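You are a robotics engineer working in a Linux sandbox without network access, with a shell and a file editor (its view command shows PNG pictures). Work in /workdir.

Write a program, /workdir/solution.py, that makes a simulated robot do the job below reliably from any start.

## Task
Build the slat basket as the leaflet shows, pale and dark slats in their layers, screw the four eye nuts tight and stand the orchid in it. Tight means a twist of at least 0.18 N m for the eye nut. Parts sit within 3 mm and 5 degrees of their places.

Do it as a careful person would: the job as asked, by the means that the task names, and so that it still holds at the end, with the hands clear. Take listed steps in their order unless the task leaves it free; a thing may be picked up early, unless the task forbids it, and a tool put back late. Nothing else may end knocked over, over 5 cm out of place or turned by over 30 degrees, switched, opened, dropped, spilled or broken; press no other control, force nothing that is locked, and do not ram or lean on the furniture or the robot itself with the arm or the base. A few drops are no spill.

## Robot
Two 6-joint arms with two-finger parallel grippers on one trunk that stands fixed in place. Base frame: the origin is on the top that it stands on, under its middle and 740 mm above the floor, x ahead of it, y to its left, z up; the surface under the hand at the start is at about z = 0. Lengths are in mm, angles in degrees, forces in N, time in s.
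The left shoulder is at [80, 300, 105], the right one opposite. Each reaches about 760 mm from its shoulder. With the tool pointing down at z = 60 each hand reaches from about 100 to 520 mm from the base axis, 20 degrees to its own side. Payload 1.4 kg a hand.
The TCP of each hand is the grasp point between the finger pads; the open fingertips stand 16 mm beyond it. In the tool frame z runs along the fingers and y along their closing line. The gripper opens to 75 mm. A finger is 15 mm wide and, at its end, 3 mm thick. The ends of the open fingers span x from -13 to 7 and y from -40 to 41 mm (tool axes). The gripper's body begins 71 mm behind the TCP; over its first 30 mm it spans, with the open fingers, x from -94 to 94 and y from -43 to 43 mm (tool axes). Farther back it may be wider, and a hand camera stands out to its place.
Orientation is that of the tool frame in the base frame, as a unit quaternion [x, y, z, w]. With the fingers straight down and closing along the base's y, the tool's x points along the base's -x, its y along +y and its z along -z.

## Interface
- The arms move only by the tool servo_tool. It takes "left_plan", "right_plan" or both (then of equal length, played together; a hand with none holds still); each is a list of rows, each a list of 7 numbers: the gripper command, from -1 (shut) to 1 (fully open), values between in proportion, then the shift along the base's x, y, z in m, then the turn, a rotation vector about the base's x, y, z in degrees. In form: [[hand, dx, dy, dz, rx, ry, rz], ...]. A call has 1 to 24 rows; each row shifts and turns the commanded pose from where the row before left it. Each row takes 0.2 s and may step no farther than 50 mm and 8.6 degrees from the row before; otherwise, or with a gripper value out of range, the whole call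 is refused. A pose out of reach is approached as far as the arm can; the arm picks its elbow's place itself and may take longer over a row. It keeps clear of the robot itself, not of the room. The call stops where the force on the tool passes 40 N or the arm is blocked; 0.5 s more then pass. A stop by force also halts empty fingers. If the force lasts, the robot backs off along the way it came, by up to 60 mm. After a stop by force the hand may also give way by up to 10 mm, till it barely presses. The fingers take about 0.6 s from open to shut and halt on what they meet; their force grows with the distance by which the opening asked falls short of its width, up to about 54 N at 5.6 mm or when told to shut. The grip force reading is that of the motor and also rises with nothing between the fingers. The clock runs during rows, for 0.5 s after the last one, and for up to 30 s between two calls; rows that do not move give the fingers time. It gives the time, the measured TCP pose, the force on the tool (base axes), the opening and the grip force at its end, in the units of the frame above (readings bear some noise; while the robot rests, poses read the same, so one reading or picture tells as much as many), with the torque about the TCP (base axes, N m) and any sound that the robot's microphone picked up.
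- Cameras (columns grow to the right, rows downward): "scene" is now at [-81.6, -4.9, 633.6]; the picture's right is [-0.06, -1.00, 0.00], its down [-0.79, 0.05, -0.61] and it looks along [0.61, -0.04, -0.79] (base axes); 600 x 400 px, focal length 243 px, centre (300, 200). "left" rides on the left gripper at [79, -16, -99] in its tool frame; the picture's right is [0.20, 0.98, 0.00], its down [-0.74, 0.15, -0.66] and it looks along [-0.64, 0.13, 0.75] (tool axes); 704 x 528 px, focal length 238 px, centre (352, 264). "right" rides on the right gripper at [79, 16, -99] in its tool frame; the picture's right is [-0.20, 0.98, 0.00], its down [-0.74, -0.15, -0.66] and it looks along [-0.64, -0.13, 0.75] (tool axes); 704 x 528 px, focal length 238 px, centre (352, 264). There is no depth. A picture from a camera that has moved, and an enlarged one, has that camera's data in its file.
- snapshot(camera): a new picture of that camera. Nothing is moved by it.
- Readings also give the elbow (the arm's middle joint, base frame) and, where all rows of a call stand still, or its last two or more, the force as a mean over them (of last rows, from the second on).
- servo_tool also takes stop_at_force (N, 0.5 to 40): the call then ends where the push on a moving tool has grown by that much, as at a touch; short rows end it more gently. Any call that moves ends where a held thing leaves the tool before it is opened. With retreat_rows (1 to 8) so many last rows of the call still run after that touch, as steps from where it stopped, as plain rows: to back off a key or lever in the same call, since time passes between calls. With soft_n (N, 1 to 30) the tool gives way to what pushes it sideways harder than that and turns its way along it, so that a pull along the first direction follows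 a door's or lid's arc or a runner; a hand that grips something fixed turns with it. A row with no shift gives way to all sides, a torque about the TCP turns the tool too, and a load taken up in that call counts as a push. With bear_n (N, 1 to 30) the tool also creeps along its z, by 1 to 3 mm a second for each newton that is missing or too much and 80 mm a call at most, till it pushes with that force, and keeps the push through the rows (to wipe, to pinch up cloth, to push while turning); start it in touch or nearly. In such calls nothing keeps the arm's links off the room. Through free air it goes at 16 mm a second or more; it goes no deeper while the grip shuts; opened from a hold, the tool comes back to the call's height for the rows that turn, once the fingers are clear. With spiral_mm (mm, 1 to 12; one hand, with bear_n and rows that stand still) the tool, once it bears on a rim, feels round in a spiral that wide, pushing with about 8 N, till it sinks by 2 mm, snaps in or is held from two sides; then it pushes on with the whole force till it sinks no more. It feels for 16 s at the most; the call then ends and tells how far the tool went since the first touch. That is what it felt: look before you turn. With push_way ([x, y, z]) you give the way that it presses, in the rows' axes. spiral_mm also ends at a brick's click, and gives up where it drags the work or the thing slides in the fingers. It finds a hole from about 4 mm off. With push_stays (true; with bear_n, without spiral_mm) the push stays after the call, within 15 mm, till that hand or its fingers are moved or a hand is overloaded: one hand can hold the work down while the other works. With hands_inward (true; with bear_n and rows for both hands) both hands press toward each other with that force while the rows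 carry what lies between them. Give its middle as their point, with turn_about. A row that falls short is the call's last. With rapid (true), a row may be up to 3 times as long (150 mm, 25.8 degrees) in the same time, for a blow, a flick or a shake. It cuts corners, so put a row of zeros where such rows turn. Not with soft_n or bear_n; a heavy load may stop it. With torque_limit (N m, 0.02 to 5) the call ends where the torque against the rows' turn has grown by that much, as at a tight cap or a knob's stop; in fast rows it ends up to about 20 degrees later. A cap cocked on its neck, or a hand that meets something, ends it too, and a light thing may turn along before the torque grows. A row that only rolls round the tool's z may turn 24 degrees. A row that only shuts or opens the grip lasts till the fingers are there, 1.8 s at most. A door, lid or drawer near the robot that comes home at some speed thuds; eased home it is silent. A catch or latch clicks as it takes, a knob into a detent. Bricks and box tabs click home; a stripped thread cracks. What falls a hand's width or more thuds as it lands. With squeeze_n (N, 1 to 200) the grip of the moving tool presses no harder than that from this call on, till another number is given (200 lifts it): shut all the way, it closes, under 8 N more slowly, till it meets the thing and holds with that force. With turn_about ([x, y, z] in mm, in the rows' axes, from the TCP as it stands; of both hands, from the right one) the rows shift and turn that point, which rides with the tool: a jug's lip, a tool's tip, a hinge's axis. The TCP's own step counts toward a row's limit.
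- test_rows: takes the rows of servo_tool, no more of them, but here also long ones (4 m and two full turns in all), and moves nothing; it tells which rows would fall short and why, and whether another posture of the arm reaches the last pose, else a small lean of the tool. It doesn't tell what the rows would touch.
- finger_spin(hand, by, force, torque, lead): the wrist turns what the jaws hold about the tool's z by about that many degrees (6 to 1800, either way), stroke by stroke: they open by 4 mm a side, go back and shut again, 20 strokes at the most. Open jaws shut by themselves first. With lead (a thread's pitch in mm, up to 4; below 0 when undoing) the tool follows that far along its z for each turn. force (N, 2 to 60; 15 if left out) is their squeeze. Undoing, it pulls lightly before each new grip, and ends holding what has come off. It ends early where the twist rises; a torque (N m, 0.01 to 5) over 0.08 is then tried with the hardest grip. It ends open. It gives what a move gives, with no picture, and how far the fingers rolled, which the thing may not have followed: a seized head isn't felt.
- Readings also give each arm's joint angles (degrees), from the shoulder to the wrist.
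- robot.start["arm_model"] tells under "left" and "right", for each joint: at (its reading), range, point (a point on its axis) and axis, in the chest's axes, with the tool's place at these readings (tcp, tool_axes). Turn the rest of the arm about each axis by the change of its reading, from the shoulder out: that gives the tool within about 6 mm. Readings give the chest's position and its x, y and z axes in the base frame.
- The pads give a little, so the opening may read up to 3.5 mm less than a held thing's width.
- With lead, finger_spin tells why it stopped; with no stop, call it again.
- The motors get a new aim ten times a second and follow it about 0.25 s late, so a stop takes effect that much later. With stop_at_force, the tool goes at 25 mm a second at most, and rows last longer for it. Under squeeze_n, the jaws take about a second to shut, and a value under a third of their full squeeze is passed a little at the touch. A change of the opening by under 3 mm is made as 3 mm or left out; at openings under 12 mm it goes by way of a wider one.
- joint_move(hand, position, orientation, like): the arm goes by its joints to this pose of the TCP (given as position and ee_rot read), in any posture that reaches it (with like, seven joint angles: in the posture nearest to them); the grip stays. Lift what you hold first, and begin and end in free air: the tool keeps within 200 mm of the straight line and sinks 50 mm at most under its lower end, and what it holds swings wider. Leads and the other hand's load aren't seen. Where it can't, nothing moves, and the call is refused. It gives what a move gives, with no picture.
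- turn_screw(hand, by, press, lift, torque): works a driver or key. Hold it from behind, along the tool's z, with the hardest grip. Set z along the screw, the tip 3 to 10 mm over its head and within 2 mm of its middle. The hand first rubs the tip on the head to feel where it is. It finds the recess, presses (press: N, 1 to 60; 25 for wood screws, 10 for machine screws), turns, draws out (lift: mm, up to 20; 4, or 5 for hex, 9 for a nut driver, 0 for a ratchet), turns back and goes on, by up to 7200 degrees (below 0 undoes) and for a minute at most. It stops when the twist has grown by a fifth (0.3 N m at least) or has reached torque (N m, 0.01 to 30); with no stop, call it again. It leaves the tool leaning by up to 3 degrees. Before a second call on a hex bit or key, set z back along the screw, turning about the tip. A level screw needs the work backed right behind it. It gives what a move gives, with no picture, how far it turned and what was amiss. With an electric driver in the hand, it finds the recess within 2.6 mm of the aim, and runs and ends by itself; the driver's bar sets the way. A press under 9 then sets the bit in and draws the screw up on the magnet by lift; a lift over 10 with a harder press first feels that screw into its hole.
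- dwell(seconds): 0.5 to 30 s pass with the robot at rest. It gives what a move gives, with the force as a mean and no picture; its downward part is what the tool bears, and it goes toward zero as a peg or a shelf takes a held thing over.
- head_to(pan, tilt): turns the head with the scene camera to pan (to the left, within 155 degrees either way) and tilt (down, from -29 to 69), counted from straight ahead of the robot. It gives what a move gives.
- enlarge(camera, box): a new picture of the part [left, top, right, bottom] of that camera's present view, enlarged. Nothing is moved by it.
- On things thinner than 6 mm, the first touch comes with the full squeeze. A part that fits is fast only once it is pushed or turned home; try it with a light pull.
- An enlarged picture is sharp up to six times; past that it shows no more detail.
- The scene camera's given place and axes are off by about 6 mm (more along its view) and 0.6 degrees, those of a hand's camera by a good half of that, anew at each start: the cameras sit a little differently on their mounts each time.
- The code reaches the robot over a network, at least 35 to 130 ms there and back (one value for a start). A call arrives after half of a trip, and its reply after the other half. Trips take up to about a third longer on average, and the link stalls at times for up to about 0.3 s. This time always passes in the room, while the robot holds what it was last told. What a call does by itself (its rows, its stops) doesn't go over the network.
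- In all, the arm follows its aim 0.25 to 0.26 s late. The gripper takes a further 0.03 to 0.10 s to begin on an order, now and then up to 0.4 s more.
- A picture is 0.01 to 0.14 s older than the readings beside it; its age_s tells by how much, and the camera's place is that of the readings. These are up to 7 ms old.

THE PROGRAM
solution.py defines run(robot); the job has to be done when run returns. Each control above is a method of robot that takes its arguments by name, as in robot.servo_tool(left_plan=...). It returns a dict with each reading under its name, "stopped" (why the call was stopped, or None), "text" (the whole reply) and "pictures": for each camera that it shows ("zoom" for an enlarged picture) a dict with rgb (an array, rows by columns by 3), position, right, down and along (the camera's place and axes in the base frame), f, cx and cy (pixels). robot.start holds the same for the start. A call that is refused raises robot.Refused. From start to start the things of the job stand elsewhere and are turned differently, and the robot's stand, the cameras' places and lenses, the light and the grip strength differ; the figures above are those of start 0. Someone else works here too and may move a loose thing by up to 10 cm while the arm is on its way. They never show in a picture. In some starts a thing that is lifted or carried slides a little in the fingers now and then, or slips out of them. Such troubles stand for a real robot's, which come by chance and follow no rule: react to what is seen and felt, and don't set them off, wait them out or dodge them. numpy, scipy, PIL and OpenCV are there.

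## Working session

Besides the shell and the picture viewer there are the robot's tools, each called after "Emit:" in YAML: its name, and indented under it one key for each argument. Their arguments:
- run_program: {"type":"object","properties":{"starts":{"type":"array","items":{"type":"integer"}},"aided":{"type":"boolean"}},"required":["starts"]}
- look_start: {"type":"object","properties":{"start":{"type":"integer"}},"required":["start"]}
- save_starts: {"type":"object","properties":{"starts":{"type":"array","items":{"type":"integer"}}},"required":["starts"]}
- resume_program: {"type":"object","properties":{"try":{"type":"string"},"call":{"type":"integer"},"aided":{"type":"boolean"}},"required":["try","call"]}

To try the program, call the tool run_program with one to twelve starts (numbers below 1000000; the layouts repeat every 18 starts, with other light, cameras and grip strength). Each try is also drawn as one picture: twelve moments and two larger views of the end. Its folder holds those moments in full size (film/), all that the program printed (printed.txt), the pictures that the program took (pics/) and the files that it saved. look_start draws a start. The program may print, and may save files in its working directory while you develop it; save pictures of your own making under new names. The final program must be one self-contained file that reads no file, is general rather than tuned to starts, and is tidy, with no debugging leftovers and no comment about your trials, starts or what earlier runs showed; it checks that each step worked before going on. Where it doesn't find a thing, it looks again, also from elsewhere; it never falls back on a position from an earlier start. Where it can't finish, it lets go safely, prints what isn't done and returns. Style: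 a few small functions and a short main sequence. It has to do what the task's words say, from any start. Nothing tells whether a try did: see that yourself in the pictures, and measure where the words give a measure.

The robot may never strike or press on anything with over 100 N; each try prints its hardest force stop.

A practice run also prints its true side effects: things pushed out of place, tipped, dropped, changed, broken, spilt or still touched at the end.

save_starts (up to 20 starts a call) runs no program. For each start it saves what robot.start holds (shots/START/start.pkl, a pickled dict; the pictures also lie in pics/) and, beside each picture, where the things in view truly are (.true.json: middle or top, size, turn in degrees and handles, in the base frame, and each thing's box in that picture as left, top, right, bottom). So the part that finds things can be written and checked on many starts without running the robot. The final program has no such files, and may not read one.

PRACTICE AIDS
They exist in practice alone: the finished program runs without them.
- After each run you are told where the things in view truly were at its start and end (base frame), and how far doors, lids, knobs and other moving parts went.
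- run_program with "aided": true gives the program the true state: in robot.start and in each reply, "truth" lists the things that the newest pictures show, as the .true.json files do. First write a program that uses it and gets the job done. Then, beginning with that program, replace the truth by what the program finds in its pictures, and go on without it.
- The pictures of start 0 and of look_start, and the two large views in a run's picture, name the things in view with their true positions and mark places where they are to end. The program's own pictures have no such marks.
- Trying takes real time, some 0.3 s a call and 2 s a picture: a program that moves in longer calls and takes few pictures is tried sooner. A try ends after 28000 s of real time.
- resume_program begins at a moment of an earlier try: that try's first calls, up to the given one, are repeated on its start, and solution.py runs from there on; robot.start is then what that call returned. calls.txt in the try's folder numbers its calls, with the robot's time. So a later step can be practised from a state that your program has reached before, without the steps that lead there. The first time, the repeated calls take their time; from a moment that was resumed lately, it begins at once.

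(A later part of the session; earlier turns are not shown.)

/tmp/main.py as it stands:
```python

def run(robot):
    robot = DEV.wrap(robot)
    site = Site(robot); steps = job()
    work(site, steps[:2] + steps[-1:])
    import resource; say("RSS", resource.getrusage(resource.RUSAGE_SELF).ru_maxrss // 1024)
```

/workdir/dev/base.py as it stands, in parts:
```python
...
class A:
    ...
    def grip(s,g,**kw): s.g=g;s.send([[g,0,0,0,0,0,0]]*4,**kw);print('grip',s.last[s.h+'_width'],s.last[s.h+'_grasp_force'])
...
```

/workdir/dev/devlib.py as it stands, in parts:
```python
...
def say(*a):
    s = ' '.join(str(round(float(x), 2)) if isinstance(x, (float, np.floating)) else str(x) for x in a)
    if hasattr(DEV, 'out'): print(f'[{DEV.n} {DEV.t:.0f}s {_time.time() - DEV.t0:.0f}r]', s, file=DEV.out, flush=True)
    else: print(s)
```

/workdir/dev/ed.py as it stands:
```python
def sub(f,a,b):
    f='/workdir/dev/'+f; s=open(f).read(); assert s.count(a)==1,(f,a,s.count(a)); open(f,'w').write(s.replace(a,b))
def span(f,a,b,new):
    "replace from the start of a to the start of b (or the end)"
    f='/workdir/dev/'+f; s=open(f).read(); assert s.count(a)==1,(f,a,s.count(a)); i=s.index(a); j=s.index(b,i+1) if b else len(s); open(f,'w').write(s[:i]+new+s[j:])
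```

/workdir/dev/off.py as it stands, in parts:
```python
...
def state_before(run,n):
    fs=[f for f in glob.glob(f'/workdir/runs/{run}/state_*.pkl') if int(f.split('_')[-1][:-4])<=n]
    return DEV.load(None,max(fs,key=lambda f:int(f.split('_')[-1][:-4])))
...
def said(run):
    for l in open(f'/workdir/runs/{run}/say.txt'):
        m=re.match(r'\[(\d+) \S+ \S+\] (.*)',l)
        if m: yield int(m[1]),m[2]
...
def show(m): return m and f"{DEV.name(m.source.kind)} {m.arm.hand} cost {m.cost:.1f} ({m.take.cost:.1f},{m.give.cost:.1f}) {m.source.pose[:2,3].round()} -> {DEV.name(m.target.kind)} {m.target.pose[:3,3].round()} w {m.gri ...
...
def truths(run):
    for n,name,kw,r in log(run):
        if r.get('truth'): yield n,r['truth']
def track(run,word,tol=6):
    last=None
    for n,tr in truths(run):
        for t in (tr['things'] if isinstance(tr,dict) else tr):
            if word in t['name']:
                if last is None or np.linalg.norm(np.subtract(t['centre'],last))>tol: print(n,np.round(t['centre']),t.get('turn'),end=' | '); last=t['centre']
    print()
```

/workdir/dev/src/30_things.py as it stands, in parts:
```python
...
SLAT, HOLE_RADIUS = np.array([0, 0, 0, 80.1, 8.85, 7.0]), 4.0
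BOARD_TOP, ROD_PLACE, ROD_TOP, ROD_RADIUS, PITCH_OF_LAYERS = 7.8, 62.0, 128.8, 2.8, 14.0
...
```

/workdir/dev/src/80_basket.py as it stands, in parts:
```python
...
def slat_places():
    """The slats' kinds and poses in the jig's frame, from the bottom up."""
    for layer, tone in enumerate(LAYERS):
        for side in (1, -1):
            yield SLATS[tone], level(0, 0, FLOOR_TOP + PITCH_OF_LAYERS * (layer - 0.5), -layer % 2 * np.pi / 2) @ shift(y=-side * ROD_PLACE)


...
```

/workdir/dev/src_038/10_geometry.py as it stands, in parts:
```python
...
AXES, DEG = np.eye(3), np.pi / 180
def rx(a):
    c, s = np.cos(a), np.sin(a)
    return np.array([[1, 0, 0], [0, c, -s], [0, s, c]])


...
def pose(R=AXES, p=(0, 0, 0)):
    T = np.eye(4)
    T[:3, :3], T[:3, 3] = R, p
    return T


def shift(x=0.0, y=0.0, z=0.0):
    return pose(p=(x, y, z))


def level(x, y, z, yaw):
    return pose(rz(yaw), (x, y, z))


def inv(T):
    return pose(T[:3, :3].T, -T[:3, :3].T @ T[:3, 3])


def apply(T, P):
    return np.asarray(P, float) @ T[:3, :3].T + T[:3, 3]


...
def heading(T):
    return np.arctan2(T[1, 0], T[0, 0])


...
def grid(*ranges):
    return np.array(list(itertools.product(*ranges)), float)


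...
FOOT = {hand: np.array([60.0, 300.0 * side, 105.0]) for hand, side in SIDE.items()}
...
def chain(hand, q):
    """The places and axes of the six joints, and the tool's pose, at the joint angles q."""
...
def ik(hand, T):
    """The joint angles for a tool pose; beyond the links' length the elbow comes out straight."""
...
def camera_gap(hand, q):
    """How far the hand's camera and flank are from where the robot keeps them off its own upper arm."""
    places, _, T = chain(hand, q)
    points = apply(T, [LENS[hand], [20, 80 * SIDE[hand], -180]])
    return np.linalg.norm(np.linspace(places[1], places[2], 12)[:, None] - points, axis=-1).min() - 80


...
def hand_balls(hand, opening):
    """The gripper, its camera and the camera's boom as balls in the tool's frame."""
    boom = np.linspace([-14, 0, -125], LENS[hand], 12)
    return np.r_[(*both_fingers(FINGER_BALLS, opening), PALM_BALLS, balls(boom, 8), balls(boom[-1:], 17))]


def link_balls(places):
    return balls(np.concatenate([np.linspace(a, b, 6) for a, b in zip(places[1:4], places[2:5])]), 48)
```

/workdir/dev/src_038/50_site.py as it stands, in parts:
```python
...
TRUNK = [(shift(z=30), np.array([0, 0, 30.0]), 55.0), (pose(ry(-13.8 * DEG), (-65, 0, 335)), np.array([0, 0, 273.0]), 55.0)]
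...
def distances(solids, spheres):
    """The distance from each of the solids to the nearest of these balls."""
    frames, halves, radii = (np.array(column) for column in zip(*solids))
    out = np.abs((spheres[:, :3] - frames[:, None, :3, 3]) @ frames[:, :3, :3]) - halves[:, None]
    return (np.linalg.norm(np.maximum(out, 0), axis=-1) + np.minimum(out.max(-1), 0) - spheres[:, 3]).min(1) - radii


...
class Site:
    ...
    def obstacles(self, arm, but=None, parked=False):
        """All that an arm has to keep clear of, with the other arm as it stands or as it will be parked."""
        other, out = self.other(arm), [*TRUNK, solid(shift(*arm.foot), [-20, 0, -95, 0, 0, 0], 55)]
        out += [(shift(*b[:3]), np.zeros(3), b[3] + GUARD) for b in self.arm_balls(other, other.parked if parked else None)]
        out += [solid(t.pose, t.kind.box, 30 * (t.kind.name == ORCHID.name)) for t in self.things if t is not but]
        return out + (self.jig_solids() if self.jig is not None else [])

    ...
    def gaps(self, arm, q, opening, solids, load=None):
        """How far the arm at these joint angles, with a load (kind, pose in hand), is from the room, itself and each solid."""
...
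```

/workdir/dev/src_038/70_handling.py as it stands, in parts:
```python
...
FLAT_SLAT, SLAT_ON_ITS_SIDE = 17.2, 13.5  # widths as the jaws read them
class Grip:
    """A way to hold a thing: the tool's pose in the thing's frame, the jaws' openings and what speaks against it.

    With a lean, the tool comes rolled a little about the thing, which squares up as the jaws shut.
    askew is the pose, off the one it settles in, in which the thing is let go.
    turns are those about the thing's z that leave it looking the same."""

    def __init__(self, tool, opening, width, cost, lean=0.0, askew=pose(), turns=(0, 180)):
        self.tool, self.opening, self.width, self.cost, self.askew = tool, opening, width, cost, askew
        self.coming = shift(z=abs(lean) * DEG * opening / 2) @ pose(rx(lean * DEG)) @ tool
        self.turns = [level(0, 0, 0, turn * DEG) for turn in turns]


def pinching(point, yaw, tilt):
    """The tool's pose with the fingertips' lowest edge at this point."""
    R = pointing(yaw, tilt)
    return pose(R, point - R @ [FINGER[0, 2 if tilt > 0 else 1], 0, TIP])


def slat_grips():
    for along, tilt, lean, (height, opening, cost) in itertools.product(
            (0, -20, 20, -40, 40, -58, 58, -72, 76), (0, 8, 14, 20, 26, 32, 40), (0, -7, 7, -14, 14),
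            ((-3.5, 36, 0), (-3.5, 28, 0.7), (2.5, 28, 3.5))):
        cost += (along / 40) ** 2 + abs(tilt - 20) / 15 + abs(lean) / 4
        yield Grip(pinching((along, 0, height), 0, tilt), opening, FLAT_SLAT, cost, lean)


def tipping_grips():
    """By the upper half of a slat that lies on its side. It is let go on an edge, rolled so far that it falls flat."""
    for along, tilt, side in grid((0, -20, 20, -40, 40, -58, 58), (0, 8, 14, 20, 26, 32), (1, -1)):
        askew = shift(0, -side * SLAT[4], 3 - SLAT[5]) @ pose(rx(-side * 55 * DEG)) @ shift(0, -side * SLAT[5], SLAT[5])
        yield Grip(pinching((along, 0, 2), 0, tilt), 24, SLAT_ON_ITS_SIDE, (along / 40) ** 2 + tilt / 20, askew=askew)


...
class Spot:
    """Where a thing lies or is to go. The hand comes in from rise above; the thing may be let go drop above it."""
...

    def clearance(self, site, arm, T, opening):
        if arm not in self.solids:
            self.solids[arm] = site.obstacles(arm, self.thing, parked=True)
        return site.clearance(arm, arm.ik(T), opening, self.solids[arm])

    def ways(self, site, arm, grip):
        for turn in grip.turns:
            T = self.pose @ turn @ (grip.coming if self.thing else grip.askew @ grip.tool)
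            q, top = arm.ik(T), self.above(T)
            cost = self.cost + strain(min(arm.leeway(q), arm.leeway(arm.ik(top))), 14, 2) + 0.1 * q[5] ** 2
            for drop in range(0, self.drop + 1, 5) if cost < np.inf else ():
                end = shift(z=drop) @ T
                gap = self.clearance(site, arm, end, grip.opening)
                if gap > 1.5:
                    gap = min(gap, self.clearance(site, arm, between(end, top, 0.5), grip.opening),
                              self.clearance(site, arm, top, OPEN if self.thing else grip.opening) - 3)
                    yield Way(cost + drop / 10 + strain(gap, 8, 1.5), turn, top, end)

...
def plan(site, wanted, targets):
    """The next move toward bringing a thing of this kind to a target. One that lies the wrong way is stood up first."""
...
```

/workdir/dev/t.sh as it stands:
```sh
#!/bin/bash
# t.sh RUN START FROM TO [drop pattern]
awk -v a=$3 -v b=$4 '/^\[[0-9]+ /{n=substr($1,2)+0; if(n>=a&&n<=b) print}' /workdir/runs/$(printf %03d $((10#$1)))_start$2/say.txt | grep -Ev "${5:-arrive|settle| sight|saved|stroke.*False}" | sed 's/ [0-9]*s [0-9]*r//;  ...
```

View /tmp/o.png

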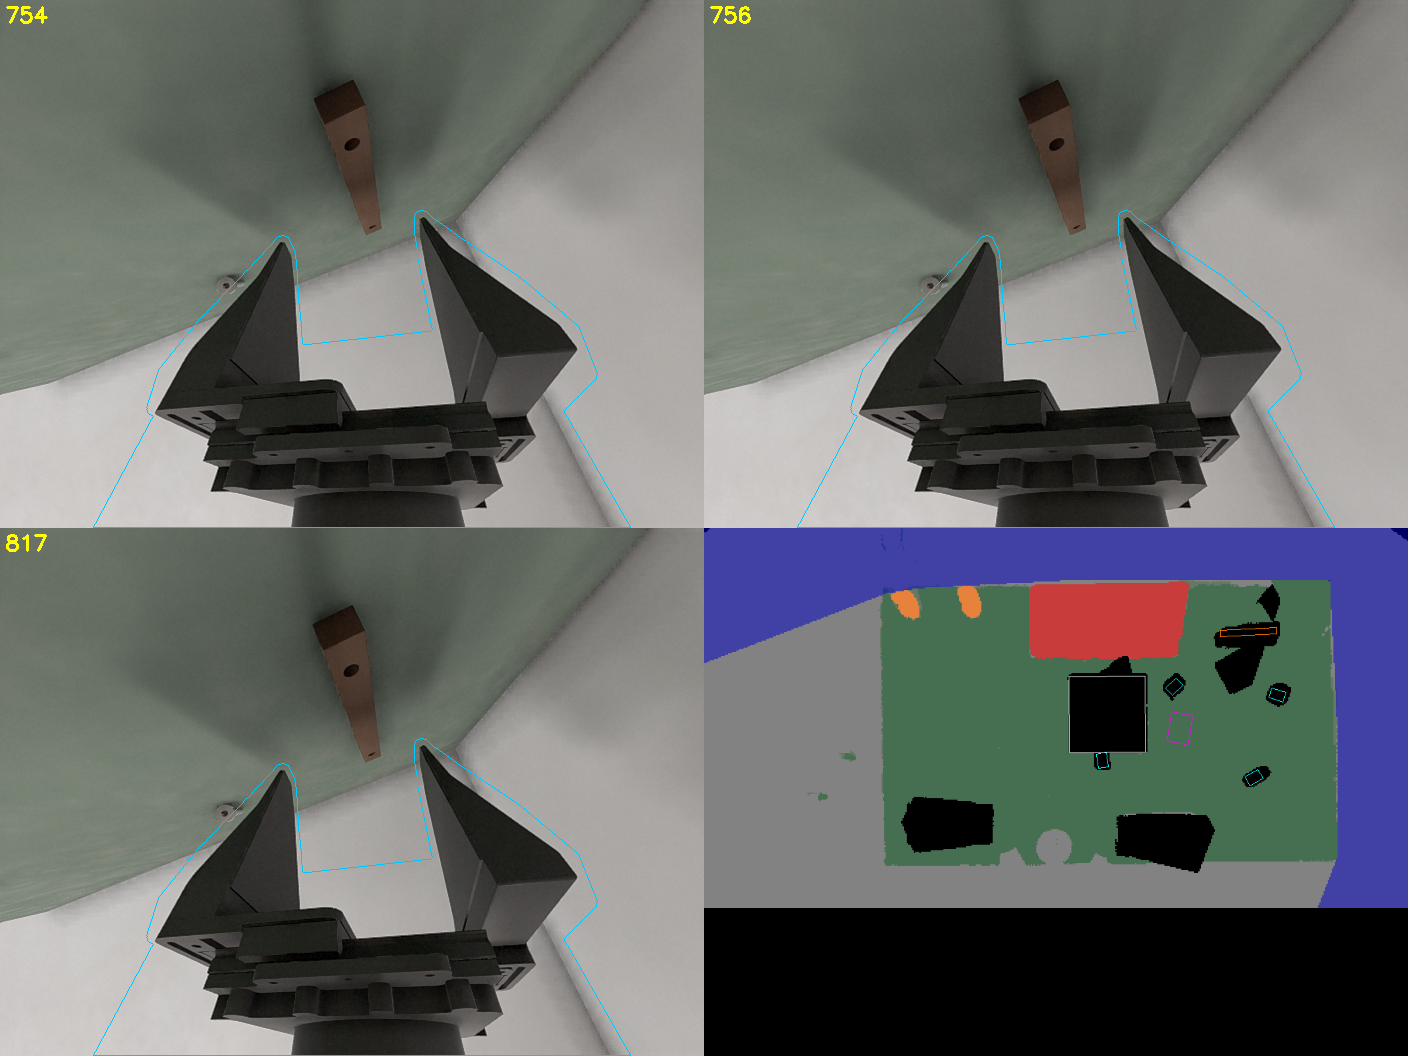

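```bash
cd /workdir/dev; cat > /tmp/e.py <<'E'
from ed import *
f='src/70_handling.py'
sub(f,'''    With a lean, the tool comes rolled a little about the thing, which squares up as the jaws shut.
''','''    The tool may come off that pose by a skew; the thing then squares up as the jaws shut.
''')
sub(f,'''cost, lean=0.0, askew=pose(), turns=(0, 180)):
        self.tool, self.opening, self.width, self.cost, self.askew = tool, opening, width, cost, askew
        self.coming = shift(z=abs(lean) * DEG * opening / 2) @ pose(rx(lean * DEG)) @ tool
        self.turns = [level(0, 0, 0, turn * DEG) for turn in turns]
''','''cost, skew=pose(), askew=pose()):
        self.tool, self.opening, self.width, self.cost, self.skew, self.askew = tool, opening, width, cost, skew, askew
''')
sub(f,'''    askew is the pose, off the one it settles in, in which the thing is let go.
    turns are those about the thing's z that leave it looking the same."""''','''    askew is the pose, off the one it settles in, in which the thing is let go."""''')
span(f,'''    for along, tilt, lean, (height, opening, cost) in itertools.product(''','''

def tipping_grips''','''    """Across the slat. For more reach the hand comes leaning, or turned so that the slat swings round on the bench."""
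    for along, tilt in grid((0, -20, 20, -40, 40, -58, 58, -72, 76), (0, 8, 14, 20, 26, 32, 40)):
        cost = (along / 40) ** 2 + abs(tilt - 20) / 15
        for lean, (height, opening, more) in itertools.product((0, -7, 7, -14, 14), ((-3.5, 36, 0), (-3.5, 28, 0.7), (2.5, 28, 3.5))):
            yield Grip(pinching((along, 0, height), 0, tilt), opening, FLAT_SLAT, cost + more + abs(lean) / 4,
                       pose(rx(lean * DEG), (0, 0, abs(lean) * DEG * opening / 2)))
        for swing in (-20, 20, -35, 35) * int(tilt >= 20 and abs(along) < 60):
            yield Grip(pinching((along, 0, -3.5), 0, tilt), 36 + abs(swing) / 2, FLAT_SLAT, cost + 1 + abs(swing) / 20,
                       level(along, 0, 0, swing * DEG) @ shift(-along))
''')
sub(f,'''    def clearance(self, site, arm, T, opening):
        if arm not in self.solids:
            self.solids[arm] = site.obstacles(arm, self.thing, parked=True)
        return site.clearance(arm, arm.ik(T), opening, self.solids[arm])
''','''    def clearance(self, site, arm, T, opening, load=None):
        if arm not in self.solids:
            self.solids[arm] = site.obstacles(arm, self.thing, parked=True)
        return site.gaps(arm, arm.ik(T), opening, self.solids[arm], load).min()
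''')
sub(f,'''        for turn in grip.turns:
            T = self.pose @ turn @ (grip.coming if self.thing else grip.askew @ grip.tool)
''','''        swung = (self.kind, inv(grip.tool)) if self.thing and heading(grip.skew) else None
        for turn in (pose(), level(0, 0, 0, np.pi)):
            T = self.pose @ turn @ (grip.skew if self.thing else grip.askew) @ grip.tool
''')
sub(f,'''gap = self.clearance(site, arm, end, grip.opening)''','''gap = self.clearance(site, arm, end, grip.opening, swung)''')
E
grep -n "turns\b\|\.coming" src/*.py | grep -v "30_things\|40_arm"; PYTHONPATH=. python3 /tmp/e.py
cat > /tmp/a.py <<'E'
import sys; sys.path.insert(0,'/workdir/dev'); from off import *
run='038_start74'
for n in (670,757):
    s=state_before(run,n); kind,place=list(slat_places())[13]
    spot = Spot(kind, s.jig @ place, rise=ROD_TOP + SLAT[5] + 16 - place[2, 3], slant=0, drop=30)
    t=time.time(); m=plan(s,kind,[spot]); print(time.time()-t,show(m),heading(m.grip.skew)/DEG,m.arm.ik(m.take.end)/DEG)
    dry(s,kind,[spot])
E
python3 /tmp/a.py;  W=200 ./t.sh 38 101 997 2000 'arrive|settle| sight|saved|stroke.*False|  step|touch' | head -70
```

```text
src/70_handling.py:13:    turns are those about the thing's z that leave it looking the same."""
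src/70_handling.py:15:    def __init__(self, tool, opening, width, cost, lean=0.0, askew=pose(), turns=(0, 180)):
src/70_handling.py:17:        self.coming = shift(z=abs(lean) * DEG * opening / 2) @ pose(rx(lean * DEG)) @ tool
src/70_handling.py:18:        self.turns = [level(0, 0, 0, turn * DEG) for turn in turns]
src/70_handling.py:134:        for turn in grip.turns:
src/70_handling.py:135:            T = self.pose @ turn @ (grip.coming if self.thing else grip.askew @ grip.tool)
src/80_basket.py:39:    upright, leaning = (Fit(view, site.jig, site.jig_edges, spread(4, turns), (14, 10, 6, 4, 3, 2))
src/80_basket.py:40:                        for turns in ([0.25, 0.25, 0.6], 1.5))
src/82_nuts.py:53:    """A hand that turns a nut clockwise by strokes. angle is the hand's within a stroke, total the nut's."""
src/82_nuts.py:102:        """Let go, swing a quarter turn back and take hold again, by turns on the ring's edges and on its faces.
60.808950424194336 orchid right cost 0.4 (0.1,0.2) [ 504. -507.] -> orchid [ 348. -354.    0.] w 50.5 tilt 30/30 0.0 [-28.23  40.99  63.22  54.8   68.75 -42.44]
   10 s orchid right cost 0.4 (0.1,0.2) [ 504. -507.] -> orchid [ 348. -354.    0.] w 50.5 tilt 30/30
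   3 s dark slat right cost 5.0 (0.5,0.4) [ 609. -539.] -> dark slat [ 300. -473.    7.] w 17.2 tilt 40/40
   0 s dark slat right cost 0.4 (0.0,0.0) [ 300. -473.] -> dark slat [388. -87. 113.] w 17.2 tilt 26/26
15.51314401626587 dark slat right cost 7.2 (1.5,0.5) [ 622. -549.] -> dark slat [ 325. -490.    7.] w 17.2 tilt 40/40 35.0 [-15.59  63.84  38.08  44.8  112.38  29.68]
   5 s dark slat right cost 7.2 (1.5,0.5) [ 622. -549.] -> dark slat [ 325. -490.    7.] w 17.2 tilt 40/40
   0 s dark slat right cost 0.4 (0.0,0.0) [ 325. -490.] -> dark slat [388. -87. 113.] w 17.2 tilt 26/26
[997] DONE screw on eye nut 2
[997] move eye nut right 3.97 [ 628.78 -408.99] [ 359.82 -353.25    5.3 ] [-1.98 -6.  ] 32.0 27.0 False
[1001]   seen [('eye nut', [627.0, -415.0], 0.75), ('eye nut', [543.0, -457.0], 0.7)]
[1001]  confirm True 0.75 [-1.66 -6.23  0.  ] 5.3
[1007]  pick right [0.05 0.24 0.51] 29.0
[1009] stop right stopped in row 17 (right hand): the held thing left the tool; the commanded pose is now the measured one
[1009] TROUBLE the right arm was stopped: stopped in row 17 (right hand): the held thing left the tool; the commanded pose is now the measured one
[1011]   seen [('orchid', [466.0, -452.0], 0.92)]
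[1069] move eye nut right 4.28 [ 136.61 -293.38] [ 364.34 -310.24    5.3 ] [ 0.06 -2.72] 10.0 27.0 False
[1071] stop right ["right : row 14 (row 14: the arm would meet the robot's body; short by 16.0 mm and 1.0 degrees)"]
[1071] TROUBLE the right arm was stopped: its way is out of reach
[1130] move eye nut right 8.09 [ 136.61 -293.38] [ 311.53 -472.77    5.3 ] [ 0.06 -2.72] 10.0 27.0 False
[1131] stop right ["right : row 13 (row 13: the arm would meet the robot's body; short by 16.0 mm and 1.0 degrees)"]
[1131] TROUBLE the right arm was stopped: its way is out of reach
[1190] move eye nut right 10.19 [ 136.61 -293.38] [200.07 -25.71   5.3 ] [ 0.76 -3.97] 18.0 27.0 False
[1191] stop right ["right : row 12 (row 12: the arm would meet the robot's body; short by 20.0 mm and 1.0 degrees)"]
[1191] TROUBLE the right arm was stopped: its way is out of reach
[1249] move eye nut right 13.17 [ 136.61 -293.38] [ 180.62 -582.62    5.3 ] [ 0.06 -2.72] 10.0 27.0 False
[1250] stop right ["right : row 13 (row 13: the arm would meet the robot's body; short by 15.0 mm and 1.0 degrees)"]
[1250] TROUBLE the right arm was stopped: its way is out of reach
[1309] move orchid right 0.72 [ 465.79 -452.13] [ 362.83 -267.02    0.  ] [-4.37 74.56] 29.98 50.5 False
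[1312]   seen [('orchid', [466.0, -454.0], 0.95), ('eye nut', [541.0, -455.0], 0.65)]
[1312]  confirm True 0.96 [ 0.42 -1.78  0.06] 0.05
[1319]  pick right [ 1.41 -0.18  3.06] 51.1
[1321]  held 0.85 48 [ 6.4  -5.55 -0.88 -5.15  1.14 -0.11]
[1329] move eye nut right 3.02 [ 540.9  -455.25] [ 349.36 -395.21   25.  ] [0.   3.18] 45.0 27.0 False
[1333]   seen [('eye nut', [540.0, -458.0], 0.67)]
[1333]  confirm True 0.71 [-0.45 -2.72 -0.  ] 5.3
[1339]  pick right [-0.65  0.38  0.03] 26.9
[1347] move upright right 0.44 [ 349.36 -395.21] [ 445.08 -162.5   153.8 ] [-3.77 11.18] 28.0 5.4 True
[1351]   seen [('upright', [346.0, -395.0], 0.75)]
[1351]  confirm True 0.75 [-3.16  0.04  0.  ] 25.0
[1356]  pick right [ 0.05 -0.79  1.01] 5.5
[1358]  held 0.97 72 [ 1.93 -0.16  0.07 -0.54 -0.08 -0.02]
[1361]  held 0.93 72 [ 0.34 -0.02 -0.24  0.07  0.12 -0.03]
[1376]  held 0.92 72 [-0.61  0.2   0.33  0.31  1.05  0.03]
[1461] stop right stopped in row 6 (right hand): the torque grew by the amount asked; the commanded pose is now the measured one
[1461]   stroke 21 -1.0 31.44 [-0.51  2.14  0.48] [ 1.3 -0.3  0.5] [-0.08  0.04 -0.09] 26.9 True
[1467]  tight 1947.7 0.6
[1469] DONE screw on eye nut 3
[1469] move eye nut right 8.52 [ 136.61 -293.38] [ 333.16 -435.31    5.3 ] [ 0.06 -2.72] 10.0 27.0 False
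[1471] stop right ["right : row 22 (row 22: the arm would meet the robot's body; short by 9.0 mm and 2.0 degrees)"]
[1471] TROUBLE the right arm was stopped: its way is out of reach
[1530] move eye nut right 11.88 [ 136.61 -293.38] [200.07 -25.71   5.3 ] [ 0.06 -2.72] 10.0 27.0 False
[1531] stop right ["right : row 13 (row 13: the arm would meet the robot's body; short by 16.0 mm and 1.0 degrees)"]
[1531] TROUBLE the right arm was stopped: its way is out of reach
[1590] move edgewise right 5.68 [ 358.07 -349.45] [ 284.9  -506.85   14.  ] [ 10.56 -19.72] 18.0 18.0 False
[1592]   seen []
[1592] TROUBLE no eye nut was found
[1650] move eye nut right 8.94 [ 135.35 -293.89] [ 349.36 -395.21    5.3 ] [ 0.39 -4.12] 18.0 27.0 False
[1651] stop right ["right : row 14 (row 14: the arm would meet the robot's body; short by 9.0 mm and 0.0 degrees)"]
[1651] TROUBLE the right arm was stopped: its way is out of reach
[1710] TROUBLE no eye nut can be gripped
[1768] TROUBLE no eye nut can be gripped
```

```bash
cd /workdir/dev; cat > /tmp/a.py <<'E'
import sys; sys.path.insert(0,'/workdir/dev'); from off import *
import subprocess
# every refusal for the robot's body, in all runs
for f in sorted(glob.glob('/workdir/runs/03[2-8]_*/say.txt')):
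    run=f.split('/')[-2]; ns=[n for n,l in said(run) if l.startswith('stop') and "robot's body" in l]
    if not ns: continue
    for n,name,kw,r in log(run):
        if n in ns and name=='servo_tool':
            hand='left' if 'left_plan' in kw else 'right'; T=pose(Rot.from_quat(r[hand+'_ee_rot']).as_matrix(),r[hand+'_position']); q=ik(hand,T)
            B=hand_balls(hand,75); P=apply(T,B[:,:3])-FOOT[hand]*[1,1,0]; gap=np.hypot(P[:,0],P[:,1])-B[:,3]; k=gap.argmin()
            tr=distances(TRUNK,np.r_[np.c_[apply(T,B[:,:3]),B[:,3]],link_balls(chain(hand,q)[0])]).min()
            print(run,n,hand,(q/DEG).round(),T[:3,3].round(),'axis gap',gap[k].round(),P[k].round(),B[k].round(),'trunk',tr.round(),'cam',camera_gap(hand,q).round())
track('038_start101','eye nut',30) if 0 else None
print([t['centre'] for n,tr in truths('038_start101') if n in(1060,1065,1068) for t in (tr['things'] if isinstance(tr,dict) else tr) if t['name']=='eye nut'])
E
python3 /tmp/a.py; ls ../runs/038_start101/film
```

```text
036_start51 428 left [ 38. -44. 156.  27. 106.  23.] [243. 194.  48.] axis gap 95.0 [ 56. -97.  71.] [  79.  -16. -101.   17.] trunk 162.0 cam -5.0
036_start66 362 left [ 21. -42. 143.  69. 116.  66.] [187. 290.  75.] axis gap 55.0 [ 55.   1. 133.] [  8.  60. -70.   0.] trunk 161.0 cam -0.0
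036_start66 421 left [ 21. -41. 142.  70. 115.  68.] [187. 288.  76.] axis gap 56.0 [ 56.  -2. 135.] [  8.  60. -70.   0.] trunk 160.0 cam 2.0
036_start66 552 left [ 17. -42. 144.  65. 110.  60.] [189. 281.  67.] axis gap 60.0 [ 60.   0. 126.] [  8.  60. -70.   0.] trunk 160.0 cam -5.0
036_start67 208 left [ 68. -48. 145.  70. 127.  74.] [164. 219.  80.] axis gap 53.0 [ 45. -27. 127.] [  8.  60. -70.   0.] trunk 120.0 cam -7.0
037_start59 334 right [ 80.  12. 116.  38. 125.  68.] [182.  30.  31.] axis gap 274.0 [ 86. 260.  74.] [  8. -63. -62.   0.] trunk -9.0 cam 116.0
037_start59 335 right [ 81.  10. 113.  44. 125.  69.] [177.  26.  50.] axis gap 270.0 [ 82. 257.  94.] [  8. -63. -62.   0.] trunk -14.0 cam 113.0
037_start59 337 right [ 81.  10. 113.  44. 125.  69.] [177.  26.  51.] axis gap 270.0 [ 82. 257.  95.] [  8. -63. -62.   0.] trunk -13.0 cam 113.0
037_start59 338 right [ 81.  10. 113.  44. 125.  69.] [177.  26.  51.] axis gap 269.0 [ 82. 257.  95.] [  8. -63. -62.   0.] trunk -14.0 cam 113.0
037_start59 402 right [ 79.  12. 116.  37. 125.  67.] [184.  30.  30.] axis gap 275.0 [ 90. 260.  73.] [  8. -63. -62.   0.] trunk -7.0 cam 116.0
037_start59 403 right [ 81.   9. 113.  45. 125.  68.] [176.  26.  56.] axis gap 270.0 [ 82. 257. 100.] [  8. -63. -62.   0.] trunk -13.0 cam 113.0
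037_start59 463 right [ 81.   8. 111.  47. 125.  68.] [174.  30.  70.] axis gap 271.0 [ 81. 259. 113.] [  8. -63. -62.   0.] trunk -11.0 cam 113.0
037_start59 526 right [ 81.   9. 112.  45. 126.  69.] [178.  26.  59.] axis gap 270.0 [ 83. 257. 102.] [  8. -63. -62.   0.] trunk -11.0 cam 113.0
037_start59 862 left [  4. -40. 136.  76.  68. -75.] [179. 271.  97.] axis gap 51.0 [ 49. -10. 149.] [  8. -63. -62.   0.] trunk 198.0 cam 33.0
037_start71 892 right [ 89.   4.  98.  73.  87. -56.] [ 90. -13. 133.] axis gap 223.0 [ 92. 221. 226.] [  79.   16. -101.   17.] trunk -25.0 cam 133.0
037_start71 960 right [ 89.  -7. 116.  55. 101.  45.] [ 64. -25. 100.] axis gap 209.0 [-82. 210. 171.] [  79.   16. -101.   17.] trunk -31.0 cam 75.0
037_start71 1020 right [ 89.  -6. 112.  51.  86. -12.] [ 63.  -2. 118.] axis gap 167.0 [  9. 184. 180.] [  79.   16. -101.   17.] trunk -31.0 cam 92.0
037_start71 1087 right [ 91.  -5. 109.  58.  87. -65.] [ 86.   7. 131.] axis gap 230.0 [ 13. 230. 181.] [  8.  60. -70.   0.] trunk -29.0 cam 161.0
037_start71 1150 right [ 88.  -2. 115.  60.  72. -75.] [ 59. -22.  82.] axis gap 208.0 [  7. 208. 136.] [  8.  63. -62.   0.] trunk -30.0 cam 153.0
038_start101 1071 right [ 20. -37. 129.  82.  85. -54.] [ 167. -282.  123.] axis gap 45.0 [ 40.  20. 181.] [  8.  63. -62.   0.] trunk 188.0 cam 35.0
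038_start101 1131 right [ 20. -37. 129.  82.  85. -54.] [ 168. -282.  122.] axis gap 47.0 [ 42.  20. 181.] [  8.  63. -62.   0.] trunk 189.0 cam 35.0
038_start101 1191 right [  5. -36. 127.  85.  78. -68.] [ 169. -294.  128.] axis gap 44.0 [ 44.   3. 188.] [  8.  63. -62.   0.] trunk 204.0 cam 51.0
038_start101 1250 right [ 21. -37. 129.  82.  85. -53.] [ 167. -280.  122.] axis gap 45.0 [ 40.  22. 181.] [  8.  63. -62.   0.] trunk 186.0 cam 34.0
038_start101 1471 right [ 11. -37. 130.  81.  84. -61.] [ 172. -300.  117.] axis gap 46.0 [ 45.   5. 175.] [  8.  63. -62.   0.] trunk 205.0 cam 45.0
038_start101 1531 right [ 21. -37. 129.  82.  85. -53.] [ 168. -280.  123.] axis gap 46.0 [ 41.  22. 182.] [  8.  63. -62.   0.] trunk 188.0 cam 34.0
038_start101 1651 right [  7. -39. 128.  84.  79. -56.] [ 164. -291.  129.] axis gap 41.0 [ 37.  17. 187.] [  8.  63. -62.   0.] trunk 205.0 cam 30.0
[[315.0, -166.0, 140.0], [315.0, -166.0, 140.0], [315.0, -166.0, 140.0]]
00_0s.png
01_77s.png
02_172s.png
03_346s.png
04_677s.png
05_930s.png
06_1273s.png
07_1738s.png
08_2385s.png
09_2785s.png
10_3257s.png
11_3760s.png
```

```bash
cd /workdir; ls; ls dev; wc -l dev/src/*.py; cat dev/mk.py
```

```text
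dev
pics
runs
shots
solution.py
start0
armfit.py
ba.py
base.py
data.py
devlib.py
e.py
e1.py
e2.py
e3.py
e4.py
ed.py
fits.pkl
fits2.pkl
go.py
gt.py
gt2.py
inject.py
jig.py
kin.py
m1.py
maps.py
mk.py
mont.py
nutlib.txt
off.py
p.npy
rec.py
s.sh
slats.pkl
src
src_032
src_036
src_037
src_038
st
t.py
t.sh
t2.py
truejig.py
vis.py
   212 dev/src/10_geometry.py
   246 dev/src/20_vision.py
   332 dev/src/30_things.py
   300 dev/src/40_arm.py
   240 dev/src/50_site.py
   128 dev/src/60_survey.py
   400 dev/src/70_handling.py
    84 dev/src/80_basket.py
   131 dev/src/82_nuts.py
    26 dev/src/85_orchid.py
   103 dev/src/90_main.py
  2202 total
"""mk.py [main.py | --final | --lib]: build solution.py"""
import sys,glob,re,os
here=os.path.dirname(os.path.abspath(__file__))
def source(with_main=True):
    return ''.join(open(f).read() for f in sorted(glob.glob(here+'/src/*.py')) if with_main or 'main' not in f)
def lib(): return source(False)+open(here+'/devlib.py').read()
if __name__=='__main__':
    a=sys.argv[1] if len(sys.argv)>1 else ''
    if a=='--final': s=''.join(l for l in source().splitlines(True) if not l.rstrip().endswith('#DBG'))
    else: s=source()+open(here+'/devlib.py').read()+(open(a).read() if a else '')
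    compile(s,'solution.py','exec');open('/workdir/solution.py','w').write(s);print(len(s.splitlines()),'lines')
```

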